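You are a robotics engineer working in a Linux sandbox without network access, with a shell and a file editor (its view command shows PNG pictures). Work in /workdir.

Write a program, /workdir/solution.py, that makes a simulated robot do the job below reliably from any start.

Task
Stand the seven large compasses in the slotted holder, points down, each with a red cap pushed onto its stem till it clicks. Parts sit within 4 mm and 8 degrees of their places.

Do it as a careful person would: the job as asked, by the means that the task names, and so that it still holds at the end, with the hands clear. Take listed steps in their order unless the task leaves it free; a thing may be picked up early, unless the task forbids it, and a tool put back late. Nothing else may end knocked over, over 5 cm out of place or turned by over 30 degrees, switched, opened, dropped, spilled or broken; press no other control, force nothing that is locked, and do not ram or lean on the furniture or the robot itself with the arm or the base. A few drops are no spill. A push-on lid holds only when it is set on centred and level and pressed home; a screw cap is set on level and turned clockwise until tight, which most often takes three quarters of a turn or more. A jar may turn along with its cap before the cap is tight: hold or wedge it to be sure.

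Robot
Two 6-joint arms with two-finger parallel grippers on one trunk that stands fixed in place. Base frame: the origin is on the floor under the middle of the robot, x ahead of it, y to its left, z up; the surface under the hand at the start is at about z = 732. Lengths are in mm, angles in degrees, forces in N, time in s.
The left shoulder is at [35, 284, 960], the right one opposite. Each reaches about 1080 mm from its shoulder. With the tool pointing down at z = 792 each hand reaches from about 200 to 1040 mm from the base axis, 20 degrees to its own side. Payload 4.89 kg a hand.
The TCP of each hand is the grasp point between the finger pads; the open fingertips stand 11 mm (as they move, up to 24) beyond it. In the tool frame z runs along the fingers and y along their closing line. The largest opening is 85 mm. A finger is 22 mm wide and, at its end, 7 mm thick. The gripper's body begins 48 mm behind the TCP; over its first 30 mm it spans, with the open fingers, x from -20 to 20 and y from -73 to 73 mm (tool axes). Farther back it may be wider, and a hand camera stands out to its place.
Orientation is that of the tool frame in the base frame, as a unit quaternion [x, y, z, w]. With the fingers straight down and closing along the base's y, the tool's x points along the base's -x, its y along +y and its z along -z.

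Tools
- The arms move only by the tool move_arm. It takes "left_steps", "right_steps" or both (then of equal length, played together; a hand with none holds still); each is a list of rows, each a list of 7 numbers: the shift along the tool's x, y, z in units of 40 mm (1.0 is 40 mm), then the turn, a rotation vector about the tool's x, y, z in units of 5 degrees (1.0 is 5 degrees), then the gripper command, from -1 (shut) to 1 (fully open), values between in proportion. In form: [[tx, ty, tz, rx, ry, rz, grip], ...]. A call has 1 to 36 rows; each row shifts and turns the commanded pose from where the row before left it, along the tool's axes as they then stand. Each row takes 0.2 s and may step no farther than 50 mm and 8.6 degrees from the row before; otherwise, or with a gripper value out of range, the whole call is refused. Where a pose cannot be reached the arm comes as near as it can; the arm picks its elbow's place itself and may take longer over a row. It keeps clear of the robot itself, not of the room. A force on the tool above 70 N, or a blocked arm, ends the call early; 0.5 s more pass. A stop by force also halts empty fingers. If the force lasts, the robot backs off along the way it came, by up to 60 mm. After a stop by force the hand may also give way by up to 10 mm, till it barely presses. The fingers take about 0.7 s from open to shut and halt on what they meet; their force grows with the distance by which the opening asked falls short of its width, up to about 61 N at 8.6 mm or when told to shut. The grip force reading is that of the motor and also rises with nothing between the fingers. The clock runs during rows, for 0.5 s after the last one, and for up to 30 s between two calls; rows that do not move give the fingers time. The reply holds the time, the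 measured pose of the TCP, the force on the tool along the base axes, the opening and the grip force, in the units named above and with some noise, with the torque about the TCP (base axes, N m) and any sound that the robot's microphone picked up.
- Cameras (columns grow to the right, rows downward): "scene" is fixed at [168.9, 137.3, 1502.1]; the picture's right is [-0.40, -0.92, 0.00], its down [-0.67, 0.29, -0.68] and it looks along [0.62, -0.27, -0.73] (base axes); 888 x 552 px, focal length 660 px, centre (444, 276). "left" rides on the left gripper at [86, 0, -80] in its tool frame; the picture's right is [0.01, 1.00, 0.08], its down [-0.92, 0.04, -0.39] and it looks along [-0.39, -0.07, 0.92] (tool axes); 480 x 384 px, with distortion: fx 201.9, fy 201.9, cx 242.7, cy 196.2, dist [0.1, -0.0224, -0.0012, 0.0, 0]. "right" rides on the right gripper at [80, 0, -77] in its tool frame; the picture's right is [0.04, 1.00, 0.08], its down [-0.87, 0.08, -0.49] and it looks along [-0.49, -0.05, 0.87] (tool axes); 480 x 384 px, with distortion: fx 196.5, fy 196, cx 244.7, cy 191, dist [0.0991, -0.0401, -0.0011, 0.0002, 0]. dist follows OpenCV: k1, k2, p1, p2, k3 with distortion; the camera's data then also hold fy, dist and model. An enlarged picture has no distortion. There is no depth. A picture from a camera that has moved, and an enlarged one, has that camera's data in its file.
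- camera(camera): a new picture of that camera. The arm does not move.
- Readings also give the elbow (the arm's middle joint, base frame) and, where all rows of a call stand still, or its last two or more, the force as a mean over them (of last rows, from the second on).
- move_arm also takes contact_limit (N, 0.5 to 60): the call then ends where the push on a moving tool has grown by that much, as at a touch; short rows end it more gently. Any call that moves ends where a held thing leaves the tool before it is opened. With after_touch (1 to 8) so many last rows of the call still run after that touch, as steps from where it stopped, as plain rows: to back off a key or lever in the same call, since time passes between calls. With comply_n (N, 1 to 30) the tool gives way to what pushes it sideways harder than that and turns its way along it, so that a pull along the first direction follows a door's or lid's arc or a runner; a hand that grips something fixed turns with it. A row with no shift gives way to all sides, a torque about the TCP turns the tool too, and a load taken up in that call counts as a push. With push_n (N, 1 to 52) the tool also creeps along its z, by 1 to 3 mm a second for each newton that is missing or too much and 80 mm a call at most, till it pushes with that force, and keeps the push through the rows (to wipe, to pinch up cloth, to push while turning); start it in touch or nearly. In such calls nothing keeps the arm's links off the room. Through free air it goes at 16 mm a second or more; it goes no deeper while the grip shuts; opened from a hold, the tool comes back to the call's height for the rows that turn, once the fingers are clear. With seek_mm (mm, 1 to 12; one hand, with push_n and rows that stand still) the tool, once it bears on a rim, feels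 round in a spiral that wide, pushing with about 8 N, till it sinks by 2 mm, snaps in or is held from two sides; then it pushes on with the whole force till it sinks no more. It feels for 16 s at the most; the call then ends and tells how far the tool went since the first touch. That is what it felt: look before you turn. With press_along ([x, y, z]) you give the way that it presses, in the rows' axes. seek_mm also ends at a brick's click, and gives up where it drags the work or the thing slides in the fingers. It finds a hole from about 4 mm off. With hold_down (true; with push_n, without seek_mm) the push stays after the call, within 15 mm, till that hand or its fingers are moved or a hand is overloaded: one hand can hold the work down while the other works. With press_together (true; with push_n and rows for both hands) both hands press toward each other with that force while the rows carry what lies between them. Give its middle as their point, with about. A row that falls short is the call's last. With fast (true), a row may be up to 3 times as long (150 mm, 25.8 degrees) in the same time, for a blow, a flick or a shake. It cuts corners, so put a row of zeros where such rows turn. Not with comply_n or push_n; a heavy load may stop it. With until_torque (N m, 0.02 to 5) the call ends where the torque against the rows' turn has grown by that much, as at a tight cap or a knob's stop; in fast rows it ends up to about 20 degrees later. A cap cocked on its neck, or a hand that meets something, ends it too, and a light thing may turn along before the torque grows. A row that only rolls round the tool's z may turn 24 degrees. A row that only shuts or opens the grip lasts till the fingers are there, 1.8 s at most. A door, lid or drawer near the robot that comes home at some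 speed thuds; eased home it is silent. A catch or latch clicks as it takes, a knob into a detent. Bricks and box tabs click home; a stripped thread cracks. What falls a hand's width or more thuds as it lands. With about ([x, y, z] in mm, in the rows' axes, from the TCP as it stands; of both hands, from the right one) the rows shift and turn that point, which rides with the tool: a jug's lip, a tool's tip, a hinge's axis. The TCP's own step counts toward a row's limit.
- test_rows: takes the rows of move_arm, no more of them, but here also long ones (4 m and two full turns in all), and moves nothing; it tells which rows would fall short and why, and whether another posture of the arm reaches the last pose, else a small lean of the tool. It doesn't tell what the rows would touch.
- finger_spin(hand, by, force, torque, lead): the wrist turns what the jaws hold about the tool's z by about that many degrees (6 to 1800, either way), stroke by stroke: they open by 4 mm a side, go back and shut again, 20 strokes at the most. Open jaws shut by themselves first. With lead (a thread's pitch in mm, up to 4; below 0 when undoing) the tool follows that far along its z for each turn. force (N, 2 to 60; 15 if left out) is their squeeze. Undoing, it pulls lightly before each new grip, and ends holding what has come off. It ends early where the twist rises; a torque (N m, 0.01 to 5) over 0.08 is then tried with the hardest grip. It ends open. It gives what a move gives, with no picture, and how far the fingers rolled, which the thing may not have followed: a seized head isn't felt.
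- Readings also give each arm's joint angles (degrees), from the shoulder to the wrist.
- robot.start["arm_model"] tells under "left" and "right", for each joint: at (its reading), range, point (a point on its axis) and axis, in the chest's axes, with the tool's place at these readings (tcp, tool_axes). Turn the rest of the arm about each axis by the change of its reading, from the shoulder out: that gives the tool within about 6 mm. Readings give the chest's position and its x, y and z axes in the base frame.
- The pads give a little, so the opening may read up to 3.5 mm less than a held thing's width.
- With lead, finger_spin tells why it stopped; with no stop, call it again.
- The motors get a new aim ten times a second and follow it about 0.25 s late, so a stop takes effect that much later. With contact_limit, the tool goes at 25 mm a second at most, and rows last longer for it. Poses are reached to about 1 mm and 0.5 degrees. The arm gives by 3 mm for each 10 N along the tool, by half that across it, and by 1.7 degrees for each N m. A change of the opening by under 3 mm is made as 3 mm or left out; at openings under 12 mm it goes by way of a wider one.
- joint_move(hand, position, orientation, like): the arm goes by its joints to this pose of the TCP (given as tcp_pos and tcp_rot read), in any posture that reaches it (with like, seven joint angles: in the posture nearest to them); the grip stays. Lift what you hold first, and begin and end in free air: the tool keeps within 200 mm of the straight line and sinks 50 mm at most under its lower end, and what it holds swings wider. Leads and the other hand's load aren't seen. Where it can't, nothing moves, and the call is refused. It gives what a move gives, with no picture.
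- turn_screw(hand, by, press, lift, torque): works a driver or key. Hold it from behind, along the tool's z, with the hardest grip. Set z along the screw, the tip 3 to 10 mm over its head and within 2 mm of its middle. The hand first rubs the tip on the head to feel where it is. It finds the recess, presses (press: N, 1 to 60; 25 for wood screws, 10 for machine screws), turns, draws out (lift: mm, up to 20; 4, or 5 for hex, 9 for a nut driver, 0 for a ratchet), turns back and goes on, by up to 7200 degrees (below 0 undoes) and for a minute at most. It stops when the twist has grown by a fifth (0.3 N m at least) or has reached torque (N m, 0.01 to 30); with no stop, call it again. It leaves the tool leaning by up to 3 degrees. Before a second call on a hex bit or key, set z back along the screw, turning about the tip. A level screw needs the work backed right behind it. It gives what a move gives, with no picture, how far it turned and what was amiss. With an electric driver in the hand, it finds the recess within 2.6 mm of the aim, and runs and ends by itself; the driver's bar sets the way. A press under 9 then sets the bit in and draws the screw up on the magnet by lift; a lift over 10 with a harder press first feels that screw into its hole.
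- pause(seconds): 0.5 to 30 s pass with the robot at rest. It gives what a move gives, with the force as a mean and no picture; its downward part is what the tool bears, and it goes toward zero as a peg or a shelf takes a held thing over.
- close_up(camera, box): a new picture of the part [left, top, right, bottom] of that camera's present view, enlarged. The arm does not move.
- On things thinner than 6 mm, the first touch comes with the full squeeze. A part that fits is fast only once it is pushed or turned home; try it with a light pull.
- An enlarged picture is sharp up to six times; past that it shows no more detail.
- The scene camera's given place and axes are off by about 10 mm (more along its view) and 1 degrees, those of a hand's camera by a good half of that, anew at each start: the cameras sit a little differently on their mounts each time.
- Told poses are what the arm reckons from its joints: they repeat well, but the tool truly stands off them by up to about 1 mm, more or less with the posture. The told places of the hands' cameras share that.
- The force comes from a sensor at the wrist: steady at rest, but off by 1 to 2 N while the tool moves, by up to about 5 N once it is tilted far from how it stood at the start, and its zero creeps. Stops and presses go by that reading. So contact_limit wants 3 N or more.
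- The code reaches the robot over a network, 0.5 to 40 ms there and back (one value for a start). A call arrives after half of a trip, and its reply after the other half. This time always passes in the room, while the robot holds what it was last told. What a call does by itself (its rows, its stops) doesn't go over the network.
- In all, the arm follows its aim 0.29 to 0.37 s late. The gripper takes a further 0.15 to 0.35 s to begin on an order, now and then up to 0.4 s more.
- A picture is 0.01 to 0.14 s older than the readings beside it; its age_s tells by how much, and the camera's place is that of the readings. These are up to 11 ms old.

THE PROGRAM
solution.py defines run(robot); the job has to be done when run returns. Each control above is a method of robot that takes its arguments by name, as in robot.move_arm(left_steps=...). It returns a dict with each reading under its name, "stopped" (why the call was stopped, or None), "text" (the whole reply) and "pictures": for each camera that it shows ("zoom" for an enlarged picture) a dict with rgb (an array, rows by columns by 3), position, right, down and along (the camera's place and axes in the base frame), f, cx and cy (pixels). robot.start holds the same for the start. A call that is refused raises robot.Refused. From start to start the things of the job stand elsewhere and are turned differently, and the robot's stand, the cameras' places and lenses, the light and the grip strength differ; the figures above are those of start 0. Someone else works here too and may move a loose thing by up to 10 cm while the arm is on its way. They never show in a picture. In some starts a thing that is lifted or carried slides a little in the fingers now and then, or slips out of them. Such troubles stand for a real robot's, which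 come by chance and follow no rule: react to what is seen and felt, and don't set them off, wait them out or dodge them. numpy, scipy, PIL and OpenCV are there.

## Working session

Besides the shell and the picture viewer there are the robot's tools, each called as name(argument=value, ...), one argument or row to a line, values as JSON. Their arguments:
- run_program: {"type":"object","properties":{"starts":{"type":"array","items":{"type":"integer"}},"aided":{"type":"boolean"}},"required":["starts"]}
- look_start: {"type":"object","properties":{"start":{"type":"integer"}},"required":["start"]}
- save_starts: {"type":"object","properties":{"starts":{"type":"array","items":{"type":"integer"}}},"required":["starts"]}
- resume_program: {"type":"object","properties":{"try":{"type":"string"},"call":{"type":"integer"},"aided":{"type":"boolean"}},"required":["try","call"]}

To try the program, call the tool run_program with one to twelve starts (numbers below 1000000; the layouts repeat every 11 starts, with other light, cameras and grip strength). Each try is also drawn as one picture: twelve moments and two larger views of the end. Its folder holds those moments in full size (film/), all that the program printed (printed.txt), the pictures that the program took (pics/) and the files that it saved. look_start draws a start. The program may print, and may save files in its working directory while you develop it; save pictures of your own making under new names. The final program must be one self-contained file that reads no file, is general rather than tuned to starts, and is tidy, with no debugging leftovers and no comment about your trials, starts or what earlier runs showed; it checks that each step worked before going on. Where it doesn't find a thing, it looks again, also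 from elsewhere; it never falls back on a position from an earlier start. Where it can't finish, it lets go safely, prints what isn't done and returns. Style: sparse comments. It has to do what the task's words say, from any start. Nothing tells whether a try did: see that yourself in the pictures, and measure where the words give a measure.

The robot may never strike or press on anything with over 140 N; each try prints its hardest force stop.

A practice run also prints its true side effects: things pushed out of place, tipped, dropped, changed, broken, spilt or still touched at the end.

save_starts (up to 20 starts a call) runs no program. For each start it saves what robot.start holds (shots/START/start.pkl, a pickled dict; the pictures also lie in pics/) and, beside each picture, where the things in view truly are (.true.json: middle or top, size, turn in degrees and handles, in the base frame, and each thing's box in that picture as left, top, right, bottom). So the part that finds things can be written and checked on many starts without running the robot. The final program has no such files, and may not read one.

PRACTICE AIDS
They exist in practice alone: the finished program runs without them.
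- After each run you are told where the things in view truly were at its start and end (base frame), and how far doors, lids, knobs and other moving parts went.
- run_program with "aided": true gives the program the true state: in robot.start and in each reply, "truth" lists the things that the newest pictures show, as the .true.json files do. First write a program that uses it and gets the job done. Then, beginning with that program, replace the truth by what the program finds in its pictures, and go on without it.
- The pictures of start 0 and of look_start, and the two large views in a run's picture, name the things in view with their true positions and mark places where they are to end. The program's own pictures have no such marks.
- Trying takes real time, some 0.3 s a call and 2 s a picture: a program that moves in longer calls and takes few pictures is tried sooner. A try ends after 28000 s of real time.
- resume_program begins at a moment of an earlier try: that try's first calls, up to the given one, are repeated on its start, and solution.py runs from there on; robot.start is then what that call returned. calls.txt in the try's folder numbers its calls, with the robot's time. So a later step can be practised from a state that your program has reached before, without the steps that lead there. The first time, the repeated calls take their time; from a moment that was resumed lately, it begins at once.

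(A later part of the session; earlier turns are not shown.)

```bash
cd /workdir && sed -n 1,340p src/f_job.py
```

```text
# ---------------------------------------------------------------- the job

class Setback(Exception):
    """A step did not work out; the job looks again and goes on from what it finds."""


class Job:
    def __init__(self, robot):
        self.robot = robot
        readings = dict(robot.start)
        self.arms = [Arm(robot, name, readings) for name in ("right", "left")]
        self.scene = Eye(robot, "scene")
        self.eyes = [self.scene] + [arm.eye for arm in self.arms]
        self.room = Room()
        self.planner = Planner(self.room, self.arms)
        self.capped, self.clicked = np.zeros((2, COUNT), bool)
        self.things, self.overview, self.haunts, self.tried = [], [], [], []

    # ---- moving

    def other(self, arm):
        return self.arms[arm is self.arms[0]]

    def checked(self, arm, reply):
        if arm.held and arm.width < 2.5:
            raise Setback("the thing left the fingers")
        if reply["stopped"]:
            raise Setback(reply["stopped"])
        return reply

    def reach(self, arm, goal):
        """Go to the pose if there is a clear way; tells if there was."""
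        way = self.room.route(arm, goal, self.other(arm).balls())
        if way is None:
            return False
        self.checked(arm, arm.sweep(way, goal))
        off = untwist(inv(arm.pose) @ goal)
        if norm(off[:3]) > 6 or norm(off[3:]) > 3:
            raise Setback("the arm fell short")
        return True

    def travel(self, arm, goal):
        other = self.other(arm)
        if not (self.reach(arm, goal) or self.reach(other, other.home) and self.reach(arm, goal)):
            raise Setback("no clear way")

    def vantage(self, arm, places, target, sights=None):
        """Take the camera to the first of the places that it can reach and that has a clear sight; tells if it did."""
        avoid = self.other(arm).balls()
        sights = np.reshape(target if sights is None else sights, (-1, 3))
        for place in places:
            if norm(place - arm.chain.base) > 1150 or any(s(place, sights).any() for s in self.room.screens(sights[0])):
                continue
            for T, q in arm.aims(place, target)[:5]:
                if self.room.gap(arm, q, arm.span) > TRAVEL_GAP and ball_gap(arm.balls(q), avoid) > 50:
                    if self.reach(arm, T):
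                        return True
        return False

    # ---- looking

    def screens(self, eye, target=np.zeros(3)):
        return [s for arm in self.arms for s in arm.screens(eye)] + self.room.screens(target)

    def wide(self, eye):
        view = eye.wide()
        view.screens = self.screens(view.eye)
        return view

    def close_ups(self, points, margin, eyes=None, sights=None):
        """Enlarged pictures of the points from those cameras that now have a good part of the sights in view."""
        views = []
        sights = np.reshape(points if sights is None else sights, (-1, 3))
        for eye in eyes or self.eyes:
            preview = eye.preview()
            preview.screens = self.screens(preview.eye, sights[0])
            if np.mean(preview.sees(sights, 6) & ~preview.hidden(sights)) > 0.4 and preview.scale(sights[0]) > 0.25:
                views.append(eye.zoom(points, margin))
                views[-1].screens = preview.screens
        return views

    def tour(self, arm, stops):
        views = []
        for place, target, yaw in stops:
            z = unit(target - place)
            T = frame(place, z, np.cross(heading(yaw), z)) @ turn(EX, -12) @ inv(arm.eye.bracket)
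            if self.reach(arm, T):
                views.append(self.wide(arm.eye))
        self.travel(arm, arm.home)
        return views + [self.wide(arm.eye)]

    def look_round(self, attempt=0):
        """Wide pictures from all cameras; each attempt takes them from other places."""
        random = np.random.default_rng(attempt)
        views = []
        for arm in self.arms:
            side = np.array([1, np.sign(arm.chain.base[1]), 1])
            ground = self.room.table * UP
            views += self.tour(arm, [(side * place + ground + min(attempt, 1) * random.uniform(-60, 60, 3) * [1, 1, 0.3],
                                      side * [*target, 0] + ground, side[1] * yaw) for place, target, yaw in TOUR])
        return views + [self.wide(self.scene)]

    def get_bearings(self):
        for arm in self.arms:
            self.checked(arm, arm.shift(max(0, arm.home[2, 3] - arm.pose[2, 3]) * UP))
        self.travel(self.arms[1], self.arms[1].home)
        views = []
        for attempt in range(3):
            views += self.look_round(attempt)
            for eye in self.eyes:
                balance(eye, [v for v in views if v.camera is eye], TABLE_GUESS)
            table, tracks = calibrate(views, TABLE_GUESS)
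            if table is None:
                continue
            score, holder = find_holder(views, table)
            log("cal", table, len(tracks), score, [untwist(e.mount) for e in self.eyes])
            if score < 0.02:
                continue
            front = np.mean([t[0][2] for _, t in tracks], 0) - holder[:3, 3]
            holder = holder @ turn(UP, 180 * (front @ holder[:3, 1] < 0))
            leaflet = find_leaflet(views, holder)
            self.room.furnish(holder, leaflet)
            holder = self.measure_holder()
            if holder is not None:
                self.room.furnish(holder, leaflet)
                for view in views:
                    view.screens.append(self.room.scenery.hide)
                self.overview = views
                log("holder", holder[:3, 3], holder[:3, 0], holder[2, 3] - table)
                return True
            self.room.__init__()
        return False

    def face(self, point, rise, distance):
        """Take the nearer hand's camera in front of that point of the holder; gives that camera."""
        arm = min(self.arms, key=lambda a: norm(point - a.chain.base))
        ways = [self.room.holder[:3, :3] @ heading(90 + a, rise) for a in (0, 30, -30, 60, -60)]
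        self.vantage(arm, [point + way * distance for way in ways], point)
        return arm.eye

    def measure_holder(self):
        holder = self.room.holder
        slots = apply(holder, np.outer(SLOT_X, EX) + UP)
        views = [v for half in (slots[:3], slots[-3:]) for v in self.close_ups(half, 16, [self.scene])]
        for half in (slots[:3], slots[-3:]):
            views += self.close_ups(half, 16, [self.face(half[1], 55, 230)])
        for view in views:
            view.screens.remove(self.room.scenery.hide)
        for reach in (5, 2):
            holder, shares = fit(SLOTS, holder, views, [5, 5, 5, 0.01, 0.01, 2], reach)
        log("holder fit", shares, [v.shift for v in views])
        return holder if np.sum(shares > 0.6) >= 2 else None

    def guesses(self, kind, middle, tilted=False):
        yaws = range(0, 360 if kind is COMPASSES or tilted else 180, 15 if tilted or kind is CAPS else 6)
        pitches = (-60, -30, -12, 12, 30, 60, 85) if kind is COMPASSES else (25, 55, 90)
        rolls = (0, 45, 90, 135) if kind is COMPASSES else (0,)
        return [lying(kind, middle, *angles) for angles in itertools.product(yaws, *((pitches, rolls) if tilted else ()))]

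    def settle(self, kind, T, views, tilt):
        """Fit a loose thing; gives its pose, or None if the pictures don't bear it out."""
        for view in views:
            view.shift = np.zeros(3)
        if kind is COMPASSES:
            T, shares = fit_compass(T, views, [4, 4, 4, tilt, 5, 2 * tilt])
        else:
            T, shares = fit(CAP, T, views, [4, 4, 4, tilt, 15, 0.01])
        shares = shares[~np.isnan(shares)]
        log("  settle", kind.name, T[:3, 3], T[:3, 2], shares)
        return (T, shares.mean()) if len(shares) and shares.mean() > 0.55 else (None, 0)

    def loose(self, kind):
        return [t for t in self.things if t.kind is kind]

    def take_stock(self, kind, wanted):
        """Find that many loose things of that kind: patches on which the wide views agree, then close-ups of each."""
        self.things = [t for t in self.things if t.kind is not kind]
        for point in agreed_spots(self.overview, kind.tone, self.room) if wanted else ():
            known = self.loose(kind)
            if len(known) < wanted and all(norm(t.middle - point) > (20 if kind is COMPASSES else 8) for t in known):
                self.identify(kind, point)
        self.haunts += [end for t in self.loose(kind) for end in t.ends]
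        log("stock", kind.name, [t.middle.round() for t in self.loose(kind)])

    def identify(self, kind, point):
        """Note the thing that lies at about that point, if close-ups show one."""
        thing = None
        margin, radius = (75, 14) if kind is COMPASSES else (25, 8)
        sights = point + 4 * UP
        views = self.close_ups(point, margin, sights=sights)
        for arm in sorted(self.arms, key=lambda a: norm(point - a.chain.base)) * 2:
            if len(views) >= 2 and max(angle(views[0].eye - point, v.eye - point) for v in views) > 20:
                break
            places = [point + heading(a, e) * 260 for e in (65, 45) for a in range(0, 360, 45)]
            places = [p for p in places if all(angle(p - point, v.eye - point) > 25 for v in views)]
            if self.vantage(arm, sorted(places, key=lambda p: norm(p - arm.pose[:3, 3])), point, sights):
                views += self.close_ups(point, margin, [arm.eye], sights)
        taken = [t.pose for t in self.loose(kind)]
        best = 0
        for tilted in (False, True) if views else ():
            T, scores = locate(kind.shape, self.guesses(kind, point, tilted), views, radius, [15, 15, 8], taken)
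            T, share = self.settle(kind, T, views, 12 if tilted else 0.5) if scores.max() > 0.55 else (None, 0)
            if share > best + 0.05:
                thing, best = Thing(kind, T, views), share
            if best > 0.75:
                break
        if thing and all(norm(t.middle - thing.middle) > 7 for t in self.loose(kind)):
            self.things.append(thing)

    def refresh(self, thing):
        """Look at the thing again with all cameras; a Setback if it is no longer about where it was."""
        kind = thing.kind
        sights = np.array([thing.ends[0], thing.middle]) + 5 * UP
        views = self.close_ups([thing.ends[0], 2 * thing.middle - thing.ends[0]], 18, sights=sights)
        taken = [t.pose for t in self.loose(kind) if t is not thing]
        T, scores = locate(kind.shape, [thing.pose], views, 5, [5, 5, 2], taken) if views else (None, np.zeros(1))
        T = self.settle(kind, T, views, 0.5)[0] if scores.max() > 0.55 else None
        if T is None:
            raise Setback(f"the {kind.name} is no longer where it was")
        thing.pose, thing.views = T, views

    def inspect(self, slot):
        """Note whether a compass stands in the slot, and whether it wears a cap."""
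        seat = self.room.seat(slot)
        views = self.close_ups(apply(seat, np.outer([-55, -35, -10, 10], UP)), 12)
        if not views:
            return
        T, scores = locate(HEAD[2:], [seat], views, 6, [4, 4, 4])
        T, shares = fit(HEAD[2:], T, views, [3, 3, 3, 3, 3, 6])
        self.room.filled[slot] = np.any((scores > 0.55) & (shares > 0.45))
        log("  inspect", slot, [v.camera.name[0] for v in views], scores, shares, untwist(inv(seat) @ T))
        head = T
        T, scores = locate(CAP, [T @ pose(p=[0, 0, CAPS.rest + z]) for z in range(0, 19, 3)], views, 2, [1, 1, 1])
        T, shares = fit(CAP, T, views, [1, 1, 3, 2, 2, 0.01])
        self.capped[slot] = self.room.filled[slot] and np.any((scores > 0.55) & (shares > 0.45))
        self.clicked[slot] &= self.capped[slot] and T[2, 3] - head[2, 3] < CAPS.rest + 2.5
        log("    cap", scores, shares, untwist(inv(head) @ T), self.room.filled[slot], self.capped[slot], self.clicked[slot])
        keep(views, [(HEAD[2:], head), (CAP, T)])

    def inspect_holder(self):
        for slots in np.array_split(np.arange(COUNT), 2):
            self.face(self.room.seat(slots[1])[:3, 3], 25, 280)
            for slot in slots:
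                self.inspect(slot)

    # ---- handling

    def relief(self, thing):
        return Relief(thing, [t for t in self.things if t is not thing], self.room.table)

    def grasps(self, thing, styles):
        """Grasps of those styles, the best first; those like one that was tried on it in vain cost more."""
        grasps = self.planner.grasps(thing, self.relief(thing), styles)
        for place, tool in self.tried:
            for grasp in grasps if norm(place - thing.middle) < 6 else ():
                grasp.cost += 3 + 8 * np.exp(-(norm(untwist(inv(tool) @ grasp.tool)[3:]) / 18) ** 2)
        return sorted(grasps, key=lambda g: g.cost)

    def take(self, thing, grasp):
        """Pick the thing up."""
        arm, kind = grasp.arm, thing.kind
        self.tried.append((thing.middle, grasp.tool))
        arm.jaws(grasp.opening)
        self.travel(arm, grasp.ready)
        self.refresh(thing)
        again = self.planner.grasps(thing, self.relief(thing), [grasp.style], [arm])
        if not again:
            raise Setback("no room for the fingers")
        grasp = again[0]
        if grasp.opening != arm.opening:
            arm.jaws(grasp.opening)
        offset = -next((v.shift for v in thing.views if v.camera is arm.eye), np.zeros(3))
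        tool = moved(grasp.tool, offset)
        above = moved(tool, -(grasp.depth + 9) * grasp.inward)
        arm.exit = [grasp.ready]
        self.checked(arm, arm.line(above, 10))
        arm.exit = [above, grasp.ready]
        feel = 3.0 if kind is CAPS and grasp.depth < 6 else 0.0
        near, free = moved(tool, -4 * grasp.inward), arm.force
        reply = arm.follow(straight(above, near, 2, 2) + straight(near, moved(tool, feel * grasp.inward), 0.7, 2), contact_limit=3.5)
        depth = grasp.depth + (arm.pose[:3, 3] - tool[:3, 3]) @ grasp.inward
        log("take", kind.name, arm.name, grasp.style, grasp.opening, "depth", grasp.depth, depth, bool(reply["stopped"]), arm.force, offset)
        if depth < -1:
            raise Setback("the fingers met something")
        if reply["stopped"] and (arm.force - free)[2] > 1.5:
            arm.nudge(UP)
        arm.jaws(0)
        hold = inv(moved(arm.pose, -offset)) @ thing.pose
        hold[1, 3] = 0
        low, high = (6, 24) if kind is CAPS and grasp.style[2] is not None else (kind.width - 2.2, kind.width + 1.6)
        log("  width", arm.width, arm.force)
        if not low < arm.width < high:
            arm.jaws(grasp.opening)
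            raise Setback(f"the fingers missed the {kind.name}")
        arm.held = Held(kind, hold, arm.pose)
        self.things.remove(thing)
        lifted = moved(arm.pose, 14 * UP)
        arm.exit = [lifted, moved(lifted, -30 * tool[:3, 2])]
        self.withdraw(arm)
        self.glance(arm)

    def withdraw(self, arm):
        """Back out of a tight place by the way that was noted for it."""
        way, arm.exit = [arm.pose] + arm.exit, []
        if len(way) > 1:
            self.checked(arm, arm.follow(through(way, 6, 4)))

    def release(self, arm):
        arm.held = None
        arm.jaws(arm.span + 12)
        arm.exit = [moved(arm.pose, -22 * arm.pose[:3, 2] + 12 * UP)]
        self.withdraw(arm)

    def find_held(self, arm, views, refine):
        """The held thing's pose; if the views don't show it as it was held, it is sought as it may have slid."""
        kind, pivot = arm.held.kind, pose(p=[0, 0, fingertip(arm.span) - 4])
        for swings, radius in (((0,), 6), (sorted(range(-70, 71, 5), key=abs), 12)) if views else ():
            guesses = [arm.pose @ pivot @ turn(EY, a) @ inv(pivot) @ arm.held.pose for a in swings]
            T, scores = locate(kind.shape, guesses, views, radius, [radius / 2] * 3, doubts=np.abs(swings) / 1000)
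            T, shares = refine(T)
            log("  held", [v.camera.name[0] for v in views], scores, shares, untwist(inv(arm.pose @ arm.held.pose) @ T))
            if np.sum(shares > 0.6) >= min(2, len(views)) or kind is CAPS and np.any(shares > 0.6):
                return T
            keep(views, [(kind.solid, T)])
        raise Setback(f"the {kind.name} in the fingers does not show clearly")

    def glance(self, arm):
        """See by the hand's own camera whether a compass has swung in the fingers."""
        if arm.held.kind is COMPASSES:
            view = arm.eye.zoom(apply(arm.pose, [(0, 0, 20), (60, 0, 30), (0, 0, 85)]), 16)
            view.screens, view.slack = self.screens(view.eye), 0.3
            hold = inv(arm.pose) @ self.find_held(arm, [view], lambda T: fit(HEAD, T, [view], [2, 2, 4, 6, 4, 8]))
            if angle(hold[:3, 2], arm.held.pose[:3, 2]) > 6:
                arm.held.pose = hold

    def put_down(self, arm):
        """Lay what the hand holds on a bare part of the table, where it can be taken well; else where it came from."""
        held = arm.held
```

```bash
cd /workdir && sed -n 341,660p src/f_job.py; cat dev/log.py dev/lib.py dev/full.py dev/exp7.py
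```

```text
        spots = bare_spots(self.overview, self.room, self.haunts, self.things)
        tools = itertools.chain(self.planner.layings(arm, spots), [held.source])
        tool = next((T for T in tools if self.reach(arm, moved(T, 30 * UP))), None)
        if tool is None:
            raise Setback(f"no place to lay the {held.kind.name}")
        arm.exit = [moved(tool, 30 * UP)]
        arm.follow(straight(arm.pose, moved(tool, 5 * UP), 3, 2) + straight(moved(tool, 5 * UP), moved(tool, -2 * UP), 0.7, 2),
                   contact_limit=3.5)
        point = Thing(held.kind, arm.pose @ held.pose).middle
        log("put down", point, arm.pose[2, 3] - tool[2, 3], tool is held.source)
        self.release(arm)
        self.identify(held.kind, point)

    def posts(self, arm, sights):
        """Tool poses, each with its camera's place and the arm's spheres, from which the sights can be watched."""
        target = sights.mean(0)
        found = [(arm.pose, arm.eye.preview().eye, arm.balls())] if arm.eye.preview().sees(sights, 30).all() else []
        for a, e, distance in itertools.product((*range(0, 60, 8), *range(60, 121, 15), *range(124, 181, 8)), (0, 12, 28), (240, 330, 440)):
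            place = target + self.room.holder[:3, :3] @ heading(a, e) * distance
            for T, q in arm.aims(place, target)[:5] if norm(place - arm.chain.base) < 1150 else ():
                if arm.eye.preview(T).sees(sights, 30).all() and self.room.gap(arm, q, arm.span) > TRAVEL_GAP:
                    found.append((T, place, arm.balls(q)))
                    break
        return found

    def bring(self, arm, kind, hold, slot):
        """Carry the thing to just over its place, with the free hand's camera watching from the side.

        Gives the thing's pose when it is home.
        """
        watcher, top = self.other(arm), self.room.seat(slot)[:3, 3]
        sights = top + np.outer((-HEAD_LENGTH + 1, -20, 50, 75) if kind is COMPASSES else (-24, -2, 11, 13), UP)
        others = self.room.standing(top).hide
        if watcher.opening < OPEN:
            watcher.jaws(OPEN)
        posts = [post for post in self.posts(watcher, sights) if kind is COMPASSES or not others(post[1], 2 * sights - post[1]).any()]
        plans = []
        for cost, _, home in self.planner.seatings(arm, kind, hold, slot):
            tool = home @ inv(hold)
            near = moved(tool, (kind.hover - kind.rest) * UP)
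            swept = np.vstack([arm.balls(arm.chain.solve(T)) for T in (tool, near)])
            screens = arm.screens(np.zeros(3), near, round(kind.width)) + [others]
            front = top + 3 * unit(flat(tool[:3, 2])) + np.outer(range(12, 31, 2), UP)
            lines = [unit(top - arm.eye.preview(near).eye) * (2 if kind is CAPS else 0.3)]
            scene = self.scene.preview().eye
            if not any(s(scene, sights).any() for s in screens):
                lines.append(0.5 * unit(top - scene))
            plans.append((cost + min(uncertainty(lines), 50), home, None))
            for T, place, balls in posts:
                if not any(s(place, sights).any() for s in screens) and ball_gap(balls, swept) > 50:
                    line = unit(top - place) * 250 * norm(flat(top - place)) / norm(top - place) ** 2
                    covered = np.mean(np.any([s(place, front) for s in screens], 0))
                    moves = norm(T[:3, 3] - watcher.pose[:3, 3]) > 1
                    plans.append((cost + uncertainty([*lines, line]) + 3 * covered + moves, home, T))
        if not plans:
            raise Setback("the place can't be reached with this hold")
        plans.sort(key=lambda plan: plan[0])
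        home = plans[0][1]
        self.travel(arm, moved(home, (kind.hover - kind.rest) * UP) @ inv(hold))
        for cost, _, T in [plan for plan in plans if plan[1] is home][:8]:
            if T is None or norm(T[:3, 3] - watcher.pose[:3, 3]) < 1 or self.reach(watcher, T):
                break
        log("bring", cost, plans[0][0], len(posts), len(plans), watcher.eye.preview().eye - top, arm.pose[:3, 2])
        return home

    # ---- compasses

    def sight_compass(self, arm, slot):
        """Correct the hold of the compass over its slot, from all cameras, each checked against the slots it sees."""
        mouth = apply(self.room.holder, [SLOT_X[slot], 0, 1])
        line = apply(arm.pose @ arm.held.pose, np.outer([-20, -50, -90, -140], UP))
        views = self.close_ups([*line, mouth], 14, [e for e in self.eyes if e is not arm.eye])
        for view in views:
            if fit(SLOTS, self.room.holder, [view], [0.01] * 6)[1][0] > 0.5:
                view.slack = 0.05
            else:
                view.shift = np.zeros(3)
        views += self.close_ups(line, 14, [arm.eye], line[:2])
        arm.held.pose = inv(arm.pose) @ self.find_held(arm, views, lambda T: fit_compass(T, views, [3, 3, 3, 5, 5, 5]))

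    def stand(self, arm, slot):
        """Put the held compass into the slot."""
        home = self.bring(arm, COMPASSES, arm.held.pose, slot)
        entry = COMPASS_LENGTH - HEAD_LENGTH

        def at(height):
            return moved(home, height * UP) @ inv(arm.held.pose)

        for attempt in range(8):
            self.sight_compass(arm, slot)
            off = inv(moved(home, COMPASSES.hover * UP)) @ arm.pose @ arm.held.pose
            log("  off", apply(off, -145 * UP)[:2], untwist(off))
            if max(norm(apply(off, -145 * UP)[:2]), norm(untwist(off)[3:])) < 1.5 + 0.2 * attempt:
                arm.exit = [at(COMPASSES.hover)]
                self.checked(arm, arm.line(at(entry + 3), 5, 2))
                way = straight(at(entry + 3), at(entry - 25), 1.2, 2), straight(at(entry - 25), at(5), 4, 2) + straight(at(5), at(-2), 0.8, 2)
                for poses in way:
                    if arm.follow(poses, contact_limit=3.5 + 0.2 * attempt)["stopped"]:
                        break
                height = arm.pose[2, 3] - at(0)[2, 3]
                log("  down", height, arm.force)
                if height < 3.5 or arm.width < 2.5:
                    self.room.filled[slot] = True
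                    self.release(arm)
                    return self.inspect(slot)
            self.checked(arm, arm.line(at(COMPASSES.hover), 5, 2))
            arm.exit = []
        raise Setback("the compass does not go into its slot")

    # ---- caps

    def read_mouth(self, cap):
        """Turn the cap's pose so that its mouth is toward -z, if its last pictures tell which end is open."""
        for view in cap.views:
            T, (share,) = fit(CAP, cap.pose, [view], [1, 1, 1, 1, 1, 0.01], 1.5)
            end, facing, hole = mouth_evidence(T, view)
            if share > 0.7 and (hole > 0.25 and facing > 0.3 or hole < 0.06 and facing > 0.55):
                cap.mouth -= end * (2 if hole > 0.25 else -1)
        if cap.mouth < 0:
            cap.pose, cap.mouth = cap.pose @ turn(EX, 180), -cap.mouth
        return cap.mouth > 0

    def find_mouth(self, cap):
        """Look into the cap's ends from ever other places till it is clear which of them is open; tells if it is."""
        tried = []
        for arm in sorted(self.arms, key=lambda a: norm(cap.middle - a.chain.base)) * 2:
            if cap.mouth or self.read_mouth(cap):
                return True
            ways = [heading(a, e) for a in range(0, 360, 15) for e in (35, 45, 55, 75)]
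            ways = [w for w in ways if abs(w @ cap.pose[:3, 2]) > 0.5 and all(angle(w, t) > 25 for t in tried)]
            places = [cap.middle + w * d for w in ways for d in (200, 270, 340)]
            eye = arm.eye.preview().eye
            places.sort(key=lambda p: norm(p - eye) + norm(p - cap.middle) - 2500 * min(0.75, abs(unit(p - cap.middle) @ cap.pose[:3, 2])))
            if self.vantage(arm, places, cap.middle, cap.ends + 2 * UP):
                tried.append(arm.eye.preview().eye - cap.middle)
                self.refresh(cap)
        return self.read_mouth(cap)

    def sight_cap(self, arm, slot):
        """Correct the hold of the cap over its stem, from cameras that are each first set on that stem."""
        arm.held.pose, stem = gripped(arm.held.pose), self.room.seat(slot)
        T = arm.pose @ arm.held.pose
        sights = [*apply(stem, np.outer([-14, -3], UP)), apply(T, -CAP_LENGTH / 2 * UP)]
        views = self.close_ups([apply(stem, -34 * UP), apply(T, 5 * UP)], 10, sights=sights)
        views = [view for view in views if anchor(HEAD, stem, view, 7)]
        if views:
            stem, _ = fit(HEAD, stem, views, [0.01, 0.01, 0.01, 1, 1, 4], 1.5)
            stem, shares = fit(HEAD[:2], stem, views, [0.01] * 6, 0.7)
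            log("  stem", [v.camera.name[0] for v in views], shares, untwist(inv(self.room.seat(slot)) @ stem)[3:], [v.shift for v in views])
            views = [v for v, share in zip(views, shares) if share > 0.5]
        for view in views:
            view.slack = 0.02

        def refine(T):
            across = 2
            for own in (v for v in views if v.camera is arm.eye):
                hold, across = inv(own.tool) @ T, 0.01
                hold[1, 3] = pads_middle(own, arm.span) + own.shift @ own.tool[:3, 1]
                T = own.tool @ hold
            return fit(CAP, T, views, [across, 3, 3, 6, 0.01, 0.01])

        arm.held.pose = inv(arm.pose) @ self.find_held(arm, views, refine)
        keep(views, [(HEAD, stem), (CAP, arm.pose @ arm.held.pose)])

    def hook(self, arm, slot):
        """Hang the tilted cap's rim over the stem, draw it against the stem and right it; tells if it went on."""
        top, R = self.room.seat(slot)[:3, 3], upright(arm.pose @ arm.held.pose)[:3, :3]
        from_mouth = pose(p=[0, 0, CAP_LENGTH / 2]) @ inv(arm.held.pose)
        for way in np.array([-EY, EY, EX, -EX]) @ self.room.holder[:3, :3].T:
            keys = [pose(turn(np.cross(UP, way), tilt)[:3, :3] @ R, top + out * way + z * UP) @ from_mouth for out, z, tilt in HOOK]
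            rating = self.planner.rate(arm, keys, arm.span)
            if rating and not np.delete(rating[1] & self.room.filled, slot).any():
                break
        else:
            raise Setback("no room to tilt the cap")
        self.checked(arm, arm.line(keys[0], 4, 4))
        free = arm.force
        arm.exit = [moved(keys[-1], 14 * UP)]
        self.checked(arm, arm.follow(through(keys, 1, 1.5) + keys[-1:]))
        log("  hook", way, arm.pose[:3, 3] - keys[-1][:3, 3], arm.force - free)
        return self.press(arm, slot, arm.held.pose, free, -2.5)

    def press(self, arm, slot, hold, free, least):
        """Push the cap down till it clicks, then ease off; tells if it is on the stem.

        It is pushed gently as long as its mouth is higher than least over the stem's top.
        """
        top = self.room.seat(slot)[2, 3]
        for _ in range(30):
            height, force = apply(arm.pose @ hold, -CAP_LENGTH / 2 * UP)[2] - top, (arm.force - free)[2]
            limit = PRESS_FORCE if height < least else 8
            if self.clicked[slot] or force > limit or height < -23:
                break
            reply = self.checked(arm, arm.nudge(-np.clip((PRESS_FORCE + 5 - force) / 7, 1, 3) * UP))
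            self.clicked[slot] = height < -10 and "snap" in reply["text"]
            log("   press", height, arm.force - free, arm.width)
        while (arm.force - free)[2] > 4:
            self.checked(arm, arm.nudge(max(1, (arm.force - free)[2] / 5) * UP))
        return height < least, force

    def cap_on(self, arm, slot):
        """Push the held cap onto the stem in that slot."""
        self.bring(arm, CAPS, arm.held.pose, slot)
        hover = self.room.seat(slot)[:3, 3] + CAPS.hover * UP
        for _ in range(8):
            self.sight_cap(arm, slot)
            T = arm.pose @ arm.held.pose
            log("  off", T[:3, 3] - hover, angle(T[:3, 2], UP))
            if norm(T[:3, 3] - hover) < 3 and angle(T[:3, 2], UP) < 4:
                if self.hook(arm, slot)[0]:
                    self.capped[slot] = True
                    self.release(arm)
                    return self.inspect(slot)
                self.withdraw(arm)
            else:
                self.checked(arm, arm.line(pose(upright(T)[:3, :3], hover) @ inv(arm.held.pose), 5, 3))
        raise Setback("the cap does not go onto its stem")

    def press_home(self, slot):
        """Press a cap that has not clicked from above, with the shut fingers."""
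        ways = [(seating[0] + (90 - lean) / 20, arm, hold) for lean in (90, 65, 45) for hold in [under_fingers(lean)]
                for arm in self.arms for seating in self.planner.seatings(arm, CAPS, hold, slot)[:1]]
        if not ways:
            raise Setback("a cap can't be reached to press it home")
        _, arm, hold = min(ways, key=lambda way: way[0])
        arm.jaws(0)
        self.bring(arm, CAPS, hold, slot)
        arm.exit = [arm.pose]
        on, force = self.press(arm, slot, hold, arm.force, -2.5)
        self.clicked[slot] |= on and force > PRESS_FORCE
        self.withdraw(arm)
        self.inspect(slot)

    # ---- the whole

    def fit_one(self, kind, slots):
        """Fit one loose thing of that kind, or else move one to where it can be taken better."""
        things = self.loose(kind)
        if kind is CAPS:
            things = [cap for cap in things if self.find_mouth(cap)]
        options = {thing: [g for g in self.grasps(thing, kind.fitting) if g.cost < 20] for thing in things}
        log("options", [(t.middle.round()[:2], len(o), o and o[0].cost) for t, o in options.items()])
        things = sorted((t for t in things if options[t]), key=lambda t: (
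            options[t][0].cost if kind is CAPS else apply(inv(self.room.holder), t.middle)[1]))
        for _ in things:
            grasp, slot = self.planner.assign(things, [options[t] for t in things], slots)
            if grasp:
                log("PLAN", things[0].middle, grasp.arm.name, grasp.style, grasp.cost, "slot", slot)
                self.take(things[0], grasp)
                return (self.stand if kind is COMPASSES else self.cap_on)(grasp.arm, slot)
            things = things[1:] + things[:1]
        ways = [(grasp, thing) for thing in self.loose(kind) for grasp in self.grasps(thing, kind.moving + kind.fitting)[:1]]
        if not ways:
            raise Setback(f"no {kind.name} is found that can be taken")
        grasp, thing = min(ways, key=lambda way: way[0].cost)
        log("MOVE", thing.middle, grasp.arm.name, grasp.style, grasp.cost)
        self.take(thing, grasp)
        self.put_down(grasp.arm)

    def progress(self):
        return self.room.filled.sum() + self.capped.sum() + self.clicked.sum()

    def work(self):
        """Go on step by step till all is done or several steps in a row have brought nothing."""
        filled, history = self.room.filled, []
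        self.take_stock(COMPASSES, np.sum(~filled))
        self.take_stock(CAPS, np.sum(~self.capped))
        while not self.clicked.all() and history.count(self.progress()) < 3:
            history.append(self.progress())
            self.room.litter = LITTER_HEIGHT - 10 * filled.all()
            if not filled.all():
                self.fit_one(COMPASSES, np.flatnonzero(~filled))
            elif np.any(self.capped & ~self.clicked):
                self.press_home(np.argmax(self.capped & ~self.clicked))
            else:
                self.fit_one(CAPS, np.flatnonzero(~self.capped))

    def clear_hands(self):
        for arm in self.arms:
            if arm.held and arm.width < 2.5:
                arm.held = None
            self.withdraw(arm)
        for arm in sorted(self.arms, key=lambda a: a.held is not None):
            if arm.held:
                self.put_down(arm)
            self.travel(arm, arm.home)
            arm.jaws(OPEN)

    def run(self):
        best, idle, trouble = 0, 0, "the holder was not found"
        for attempt in itertools.count() if self.get_bearings() else ():
            try:
                if attempt:
                    self.clear_hands()
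                    self.inspect_holder()
                    self.clear_hands()
                    if self.clicked.all() or idle > PATIENCE:
                        break
                    self.overview = self.look_round(idle)
                self.work()
            except (Setback, self.robot.Refused) as setback:
                trouble = setback
                log("SETBACK", setback, [f.name for f in traceback.extract_tb(setback.__traceback__)])
                if idle > PATIENCE + 2:
                    break
            best, idle = max(best, self.progress()), 0 if self.progress() > best else idle + 1
        if self.clicked.all():
            print("Done: seven compasses stand in the holder, each with its cap clicked on.")
        else:
            print(f"Not done: {np.sum(~self.room.filled)} slots are empty and {np.sum(~self.clicked)} caps are not clicked on ({trouble}).")


def run(robot):
    Job(robot).run()

import time, pickle, traceback, glob, os, json
np.set_printoptions(precision=2,suppress=True,linewidth=250)
_N=[0,0,time.time(),0]
_CALLS={}; _SNAPS=[]; _OFF=[False]
def _f(x):
    if isinstance(x,(float,np.floating)): return '%.2f'%x if abs(x)<100 else '%.0f'%x
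    if isinstance(x,(list,tuple)): return '['+' '.join(_f(y) for y in x)+']'
    if isinstance(x,np.ndarray): return _f(x.tolist())
    return str(x)
def log(*a):
    if _OFF[0]: return _OFF[0]==2 or print(*[_f(x) for x in a])
    with open('log.txt','a') as f: print('c%d %ds'%(_N[0],_N[3]),*[_f(x) for x in a],file=f)
def _plain(r): return {k:v for k,v in r.items() if k not in('pictures','arm_model','text','truth')}
class Spy:
    def __init__(s,robot): s._r=robot; s.start=robot.start; s.Refused=robot.Refused; s.now=_plain(robot.start)
    def __getattr__(s,k):
        def call(**kw):
            r=getattr(s._r,k)(**kw); _N[0]+=1
            _N[3]=r.get('time_s',_N[3]); s.now.update(_plain(r))
            if k!='move_arm': _CALLS[_N[0]]=(k,kw.get('camera'),dict(s.now))
            extra=[l for l in r['text'].split('\n') if not l.startswith(('left','right','chest','time','taken')) and 'times; it has' not in l and 'as much as was asked' not in l]
            if extra: log('   TEXT',extra)
            return r
        return call
def keep(views,items):
    from PIL import Image
    ims=[]
    for v in views:
        im=np.clip(v.rgb*1.3,0,255).astype(np.uint8)
        for shape,T in items:
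            p,n,t=outline(shape,T,v)
            for x,y in np.round(v.project(apply(T,p))).astype(int): im[y,x]=(0,255,0)
        if im.shape[0]!=384:
            im=im[84:468,204:684] if v.f[0]>3500 else cv2.resize(im,(618,384),interpolation=cv2.INTER_AREA)[:,69:549]
        ims.append(im)
    if ims and _OFF[0]!=2: Image.fromarray(np.hstack(ims)).save(('/tmp/' if _OFF[0] else '')+'k%04d.jpg'%_N[0],quality=90)
_KINDS={'compass':COMPASSES,'cap':CAPS}
def _wrap():
    f=Eye._view
    def _view(s,p):
        v=f(s,p); v.n=_N[0]; return v
    Eye._view=_view
    g=Room.furnish
    def furnish(s,h,l): s.leaflet=l; g(s,h,l)
    Room.furnish=furnish
    def snap(name):
        m=getattr(Job,name)
        def w(j,*a):
            if not _OFF[0]:
                enc=lambda x:('arm',j.arms.index(x)) if isinstance(x,Arm) else ('kind',x.name) if isinstance(x,Kind) else ('thing',j.things.index(x)) if isinstance(x,Thing) else ('v',x)
                _SNAPS.append(copy.deepcopy(dict(name=name,n=_N[0],args=[enc(x) for x in a],now=_plain(j.arms[0].readings),cal=[(e.mount,e.white) for e in j.eyes],
                  holder=j.room.holder,leaflet=j.room.leaflet,filled=j.room.filled,capped=j.capped,clicked=j.clicked,litter=j.room.litter,haunts=j.haunts,tried=j.tried,
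                  arms=[(x.opening,x.exit,x.held and (x.held.kind.name,x.held.pose,x.held.source)) for x in j.arms],overview=[v.n for v in j.overview],
                  things=[(t.kind.name,t.pose,[(v.n,v.shift) for v in t.views],t.mouth) for t in j.things])))
            return m(j,*a)
        setattr(Job,name,w)
    for name in 'sight_cap sight_compass glance inspect refresh identify fit_one put_down bring work cap_on stand press_home'.split(): snap(name)
_wrap()
def dump(): pickle.dump((_CALLS,_SNAPS,{k:v for k,v in _START[0].items() if k!='truth'}),open('snaps.pkl','wb'))
_START=[None]
def loadpic(f):
    from PIL import Image
    d=json.load(open(f[:-4]+'.json')); d['rgb']=np.array(Image.open(f).convert('RGB')); return d
class Record:
    def __init__(s,run):
        s.calls,s.snaps,s.start=pickle.load(open(f'/workdir/runs/{run}/snaps.pkl','rb'))
        fs=sorted([f for f in glob.glob(f'/workdir/runs/{run}/pics/*.png') if '/000_' not in f],key=lambda f:int(os.path.basename(f).split('_')[0]))
        s.files=dict(zip(sorted(s.calls),fs)); s.n=0
    class Refused(Exception): pass
    def close_up(s,camera,box):
        n=s.n+1
        while n in s.calls:
            if s.calls[n][1]==camera: _N[0]=n; return {'pictures':{'zoom':loadpic(s.files[n])}}
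            n+=1
        raise LookupError('no picture of '+camera)
    def view(s,j,n,shift=np.zeros(3)):
        j.arms[0].readings.update(s.calls[n][2])
        v=next(e for e in j.eyes if e.name==s.calls[n][1])._view(loadpic(s.files[n])); v.n=n
        v.screens=j.screens(v.eye); v.shift=shift; return v
    def at(s,n,name=None): return next(x for x in s.snaps if x['n']>=n and name in(None,x['name']))
    def job(s,x,robot=None,full=False):
        if robot: robot.start=s.start
        j=Job(robot or s); s.n=x['n']
        for e,(m,w) in zip(j.eyes,x['cal']): e.mount,e.white=m,w
        j.room.furnish(x['holder'],x['leaflet']); j.room.filled[:]=x['filled']; j.capped[:]=x['capped']; j.clicked[:]=x['clicked']; j.room.litter=x['litter']
        j.haunts,j.tried=x['haunts'],x['tried']
        j.things=[Thing(_KINDS[k],T,[s.view(j,*v) for v in vs] if full else [],m) for k,T,vs,m in x['things']]
        if full: j.overview=[s.view(j,n) for n in x['overview']]
        for a,(o,e,h) in zip(j.arms,x['arms']): a.opening,a.exit,a.held=o,e,h and Held(_KINDS[h[0]],*h[1:])
        j.arms[0].readings.update(x['now'])
        return j,[{'arm':j.arms,'kind':_KINDS,'thing':j.things}[t][v] if t!='v' else v for t,v in x['args']]
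    def play(s,x,full=False):
        j,a=s.job(x,full=full)
        try: return j,getattr(j,x['name'])(*a)
        except (Setback,LookupError,AttributeError) as e:
            if isinstance(e,AttributeError) and 'move_arm' not in str(e): raise
            log('EXC',repr(e)); return j,e
import glob,json,os,sys,time,pickle
from PIL import Image
for f in sorted(glob.glob('/workdir/src/*.py')): exec(compile(open(f).read(),f,'exec'))
np.set_printoptions(precision=2,suppress=True,linewidth=170)
def loadpic(f):
    d=json.load(open(f[:-4]+'.json')); d['rgb']=np.array(Image.open(f).convert('RGB')); return d
exec(open("/workdir/dev/log.py").read()); _OFF[0]=True
def montage(ims,cols,out='/tmp/m.png'):
    w=max(i.shape[1] for i in ims);h=max(i.shape[0] for i in ims)
    M=np.zeros((h*((len(ims)+cols-1)//cols),w*cols,3),np.uint8)
    for k,i in enumerate(ims): M[(k//cols)*h:(k//cols)*h+i.shape[0],(k%cols)*w:(k%cols)*w+i.shape[1]]=i
    Image.fromarray(M).save(out)
def ortho(v,o,a,b,ra,rb,s,g=5,gain=1):
    A,B=np.meshgrid(np.arange(ra[0],ra[1],1/s),np.arange(rb[0],rb[1],1/s))
    im=np.clip(sample(v.rgb,v.project(o+A[...,None]*a+B[...,None]*b))*float(gain),0,255).astype(np.uint8)
    for x in range(int(np.ceil(ra[0]/g))*g,int(ra[1]),g):
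        for y in range(int(np.ceil(rb[0]/g))*g,int(rb[1]),g):
            cv2.drawMarker(im,(int(round((x-ra[0])*s)),int(round((y-rb[0])*s))),(255,0,255) if y else (255,255,0),cv2.MARKER_CROSS,4)
        if x%(2*g)==0: cv2.putText(im,str(x),(int((x-ra[0])*s)-8,10),0,0.35,(255,255,0))
    return im
def cams_of(tag):
    ms,table,H=pickle.load(open(f'/workdir/dev/cal{tag}.pkl','rb')); cs=[]
    for n,(m,w) in zip(('left','right','scene'),ms):
        c=Camera(n);c.mount=m;c.white=w;cs.append(c)
    return (*cs,table,H)
def tri(obs):
    A=np.zeros((3,3));b=np.zeros(3)
    for v,uv in obs:
        d=v.rays(uv);M=np.eye(3)-np.outer(d,d);A+=M;b+=M@v.eye
    return np.linalg.solve(A,b)
def overlay(v,items,gain=1.3):
    im=np.clip(v.rgb*float(gain),0,255).astype(np.uint8)
    for shape,T in items:
        p,n,t=outline(shape,T,v)
        for x,y in np.round(v.project(apply(T,p))).astype(int): im[y,x]=(0,255,0)
    return im
def cal_of(fn):
    ms,H=pickle.load(open(fn,'rb'))[:2]; cs={}
    for n,(m,w) in zip(('scene','right','left'),ms):
        c=Camera(n);c.mount=m;c.white=w;cs[n]=c
    return cs,H
def bracket_of(shot,name):
    st=pickle.load(open(f'/workdir/shots/{shot}/start.pkl','rb'))
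    return inv(pose(Rotation.from_quat(st[name+'_tcp_rot']).as_matrix(),st[name+'_tcp_pos']))@View(Camera(name),st['pictures'][name]).told
def bearings(run,n=11):
    fn=f'/tmp/bear_{run}.pkl'
    cs={k:Camera(k) for k in('scene','left','right')}
    fs=[f for f in sorted(glob.glob(f'/workdir/runs/{run}/pics/*.png')) if 'zoom' not in f and '/000_' not in f][:n]
    views=[View(cs[f[:-4].split('_')[-1]],loadpic(f)) for f in fs]
    for c in cs.values(): balance(c,[v for v in views if v.camera is c],732)
    table,tracks=calibrate(views,732); H=find_holder(views,table)[1]
    front=np.mean([t[0][2] for _,t in tracks],0)-H[:3,3]; H=H@turn(UP,180*(front@H[:3,1]<0))
    return views,table,H
def pics_at(run,call,n=3):
    """picture files of the last n picture calls up to that call number"""
    L=[l.split() for l in open(f'/workdir/runs/{run}/calls.txt') if l[0].isdigit() or l.strip()[0].isdigit()]
    idx=[int(l[0]) for l in L if l[-1] in('camera','close_up')]
    fs=sorted([f for f in glob.glob(f'/workdir/runs/{run}/pics/*.png') if '/000_' not in f],key=lambda f:int(os.path.basename(f).split('_')[0]))
    return [f for i,f in zip(idx,fs) if i<=call][-n:]
def run(robot):
    _START[0]=robot.start
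    job=Job(Spy(robot))
    try: job.run()
    except Exception: print(traceback.format_exc()[-600:]); log(traceback.format_exc())
    dump(); log('real',time.time()-_N[2])
def run(robot):
    rec=Record('021_start0'); x=rec.at(423,'sight_cap'); now=_plain(robot.start)
    job,(arm,slot)=rec.job(x,Spy(robot)); job.arms[0].readings.update(now)
    top=job.room.seat(slot)[:3,3]; H=job.room.holder
    try:
      for n,(sg,e0,d) in enumerate([(-1,1.6,0),(1,1.6,0),(-1,2.5,0),(-1,.5,0),(1,1.6,1),(-1,1.6,-1),(1,3.2,0),(-1,1.6,1.6)]):
        job.sight_cap(arm,slot); hold=arm.held.pose
        mouth=lambda: apply(arm.pose@hold,-10.5*UP)
        u=sg*H[:3,1]; v=np.cross(UP,u); B=np.array([u,v,UP])
        R0=upright(arm.pose@hold)[:3,:3]
        def at(e,z,th): return pose(turn(v,th)[:3,:3]@R0,top+e*u+z*UP+d*v*th/14)@pose(p=[0,0,10.5])@inv(hold)
        def play(keys):
            P=keys[:1]+through(keys,1,1.5)+keys[-1:]
            arm._play([untwist(inv(a)@b) for a,b in zip(P,P[1:])])
        arm.line(at(e0,2,14),4,4); f0=arm.force; log('TRY',sg,e0,d,B@(mouth()-top))
        play([arm.pose,at(e0,-2,14)]); log('   down',B@(mouth()-top),B@(arm.force-f0)); last=e0
        for e in (-3,-5,-6.5,-8,-9.5,-11,-12.5,-14):
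            play([at(last,-2,14),at(e,-2,14)]); last=e; F=B@(arm.force-f0); log('   drag',e,B@(mouth()-top),F)
            if F[0]>9: break
        keep(job.close_ups([top-10*UP,top+14*UP],10,[arm.eye,job.arms[1].eye],top-25*UP),[])
        play([at(last,-2,14),at(last+3,-3,5)]); log('   mid',B@(mouth()-top),B@(arm.force-f0))
        play([at(last+3,-3,5),at(0,-4,0)]); log('   END',B@(mouth()-top),B@(arm.force-f0))
        arm.shift(9*UP,3); arm.line(at(0,10,0),4)
    except Exception: log(traceback.format_exc())
    log('real',time.time()-_N[2])
```

```bash
cd /workdir && grep -v -e stem -e held runs/022_start0/log.txt | cut -c1-140 | head -90
```

```text
c3 617s TRY -1 1.60 0 [0.94 -0.29 1.38]
c4 619s    down [2.20 0.54 -0.40] [-0.20 0.10 3.10]
c5 621s    drag -3 [-2.05 0.75 -0.09] [0.59 -0.51 4.90]
c6 622s    drag -5 [-4.26 1.10 -0.28] [0.09 -0.70 5.20]
c7 623s    drag -6.50 [-5.45 1.52 -0.28] [0.68 -1.01 5.10]
c8 624s    drag -8 [-6.61 0.88 -0.36] [1.98 -1.24 4.70]
c9 626s    drag -9.50 [-7.71 1.01 -0.46] [2.18 -1.04 4.50]
c10 627s    drag -11 [-7.72 0.98 -0.49] [6.90 0.18 5.00]
c11 628s    drag -12.50 [-7.84 0.88 -0.44] [9.49 -0.37 5.20]
c14 630s    mid [-7.66 0.71 -0.56] [2.68 -0.95 7.50]
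c15 632s    END [0.59 0.66 -4.74] [-0.51 -0.39 0.10]
c20 637s TRY 1 1.60 0 [1.61 -0.46 2.12]
c21 639s    down [1.75 0.85 0.21] [0.10 0.10 5.90]
c22 641s    drag -3 [-2.92 0.77 0.66] [0.72 0.99 6.00]
c23 642s    drag -5 [-4.39 0.74 0.83] [2.22 0.96 5.30]
c24 643s    drag -6.50 [-4.43 0.65 0.84] [5.21 0.71 5.10]
c25 645s    drag -8 [-5.27 0.51 0.70] [7.40 -0.03 6.90]
c26 646s    drag -9.50 [-6.33 0.58 1.04] [8.41 0.75 7.80]
c27 647s    drag -11 [-6.56 0.60 1.06] [10.91 0.71 7.00]
c30 649s    mid [-6.49 0.45 0.83] [5.12 1.31 8.10]
c31 651s    END [-0.96 0.15 0.30] [-1.47 1.93 11.10]
c36 656s TRY -1 2.50 0 [1.93 -0.26 1.71]
c37 658s    down [2.30 -0.58 -0.16] [-0.40 0.01 5.40]
c38 660s    drag -3 [-2.28 0.21 -0.06] [0.69 -0.31 5.30]
c39 661s    drag -5 [-3.94 0.18 0.06] [0.81 0.39 5.20]
c40 662s    drag -6.50 [-5.74 0.31 0.16] [1.21 0.38 4.70]
c41 663s    drag -8 [-6.12 0.42 0.17] [2.81 0.45 4.70]
c42 665s    drag -9.50 [-8.05 -0.35 -0.70] [3.62 0.94 6.20]
c43 666s    drag -11 [-8.07 -0.36 -0.65] [6.50 -0.22 5.60]
c44 667s    drag -12.50 [-8.17 -0.37 -0.61] [9.91 0.72 5.70]
c47 669s    mid [-7.94 -0.40 -0.84] [3.29 -0.56 8.50]
c48 672s    END [0.55 -0.60 -4.73] [-0.50 -0.19 0.20]
c53 676s TRY -1 0.50 0 [0.60 0.79 2.06]
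c54 678s    down [0.40 -0.32 0.41] [0.29 -0.31 6.00]
c55 679s    drag -3 [-2.75 -0.52 0.63] [0.51 0.39 8.00]
c56 681s    drag -5 [-5.56 -0.67 0.83] [0.71 0.69 8.00]
c57 682s    drag -6.50 [-6.00 -0.71 0.80] [1.43 1.67 7.60]
c58 683s    drag -8 [-6.93 -0.31 0.48] [4.02 1.23 7.80]
c59 684s    drag -9.50 [-6.98 -0.38 0.56] [7.93 1.66 8.30]
c60 686s    drag -11 [-7.05 -0.42 0.48] [10.41 0.61 8.60]
c63 688s    mid [-6.50 -0.42 -0.51] [3.70 0.03 10.40]
c64 690s    END [0.15 -0.90 -4.62] [-0.71 -0.59 0.80]
c69 694s TRY 1 1.60 1 [1.43 0.16 2.44]
c70 696s    down [2.09 1.24 0.30] [1.02 0.88 7.70]
c71 698s    drag -3 [-2.78 1.16 0.74] [0.98 -1.22 5.70]
c72 699s    drag -5 [-4.56 1.67 0.64] [1.31 0.68 5.60]
c73 701s    drag -6.50 [-4.93 1.57 0.70] [3.91 0.43 5.10]
c74 702s    drag -8 [-5.01 1.53 0.67] [6.51 0.38 7.30]
c75 703s    drag -9.50 [-6.28 1.32 1.12] [8.50 -0.25 7.50]
c76 704s    drag -11 [-7.14 1.03 1.16] [10.31 0.52 7.10]
c79 706s    mid [-6.97 0.91 0.94] [2.71 0.75 8.50]
c80 708s    END [-0.62 0.49 0.10] [-1.68 1.03 10.60]
c85 713s TRY -1 1.60 -1 [1.25 -1.04 1.97]
c86 715s    down [1.47 -1.07 0.27] [0.29 -0.31 5.00]
c87 717s    drag -3 [-2.42 -0.40 0.47] [0.90 -0.12 4.90]
c88 718s    drag -5 [-4.53 -0.38 0.71] [0.80 0.09 7.30]
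c89 719s    drag -6.50 [-5.78 -0.31 0.83] [2.60 0.05 7.30]
c90 721s    drag -8 [-5.93 -0.37 0.86] [4.20 -0.18 7.40]
c91 722s    drag -9.50 [-7.74 -0.14 0.90] [6.62 0.78 8.60]
c92 723s    drag -11 [-7.64 -0.15 0.84] [8.23 1.55 7.90]
c93 724s    drag -12.50 [-7.76 -0.17 0.83] [14.23 1.65 8.70]
c96 726s    mid [-7.72 0.19 0.52] [5.88 -1.11 10.50]
c97 729s    END [-0.97 0.17 0.15] [-1.74 -2.17 14.10]
c102 734s TRY 1 3.20 0 [3.28 -0.49 2.24]
c103 735s    down [3.57 0.39 0.25] [-0.21 -0.70 6.50]
c104 738s    drag -3 [-2.28 -0.04 0.38] [1.11 0.58 9.20]
c105 739s    drag -5 [-4.08 -0.00 0.58] [1.32 0.88 9.50]
c106 740s    drag -6.50 [-4.20 -0.01 0.57] [6.72 0.88 9.20]
c107 741s    drag -8 [-4.26 0.08 0.61] [9.19 -0.76 8.70]
c110 743s    mid [-4.30 -0.13 0.69] [0.91 0.58 11.40]
c111 745s    END [1.07 -0.04 0.30] [1.19 -0.52 11.00]
c116 750s TRY -1 1.60 1.60 [0.91 1.67 1.84]
c117 751s    down [1.93 1.79 0.07] [0.37 -1.81 5.60]
c118 753s    drag -3 [-1.57 1.55 -0.24] [1.00 0.08 6.00]
c119 754s    drag -5 [-4.12 1.63 -0.22] [0.19 -0.80 5.30]
c120 756s    drag -6.50 [-5.52 1.56 -0.02] [0.30 -0.01 5.20]
c121 757s    drag -8 [-5.74 1.25 -0.18] [2.70 0.25 5.30]
c122 758s    drag -9.50 [-6.99 1.42 -0.25] [3.27 -1.56 7.80]
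c123 759s    drag -11 [-7.71 1.53 -0.52] [6.58 -1.02 6.20]
c124 761s    drag -12.50 [-7.72 1.51 -0.44] [9.90 -0.18 6.30]
c127 763s    mid [-7.82 1.18 -0.51] [2.01 0.46 7.90]
c128 765s    END [0.77 -0.35 -4.78] [-0.51 -0.49 0.50]
c130 768s real 534
```

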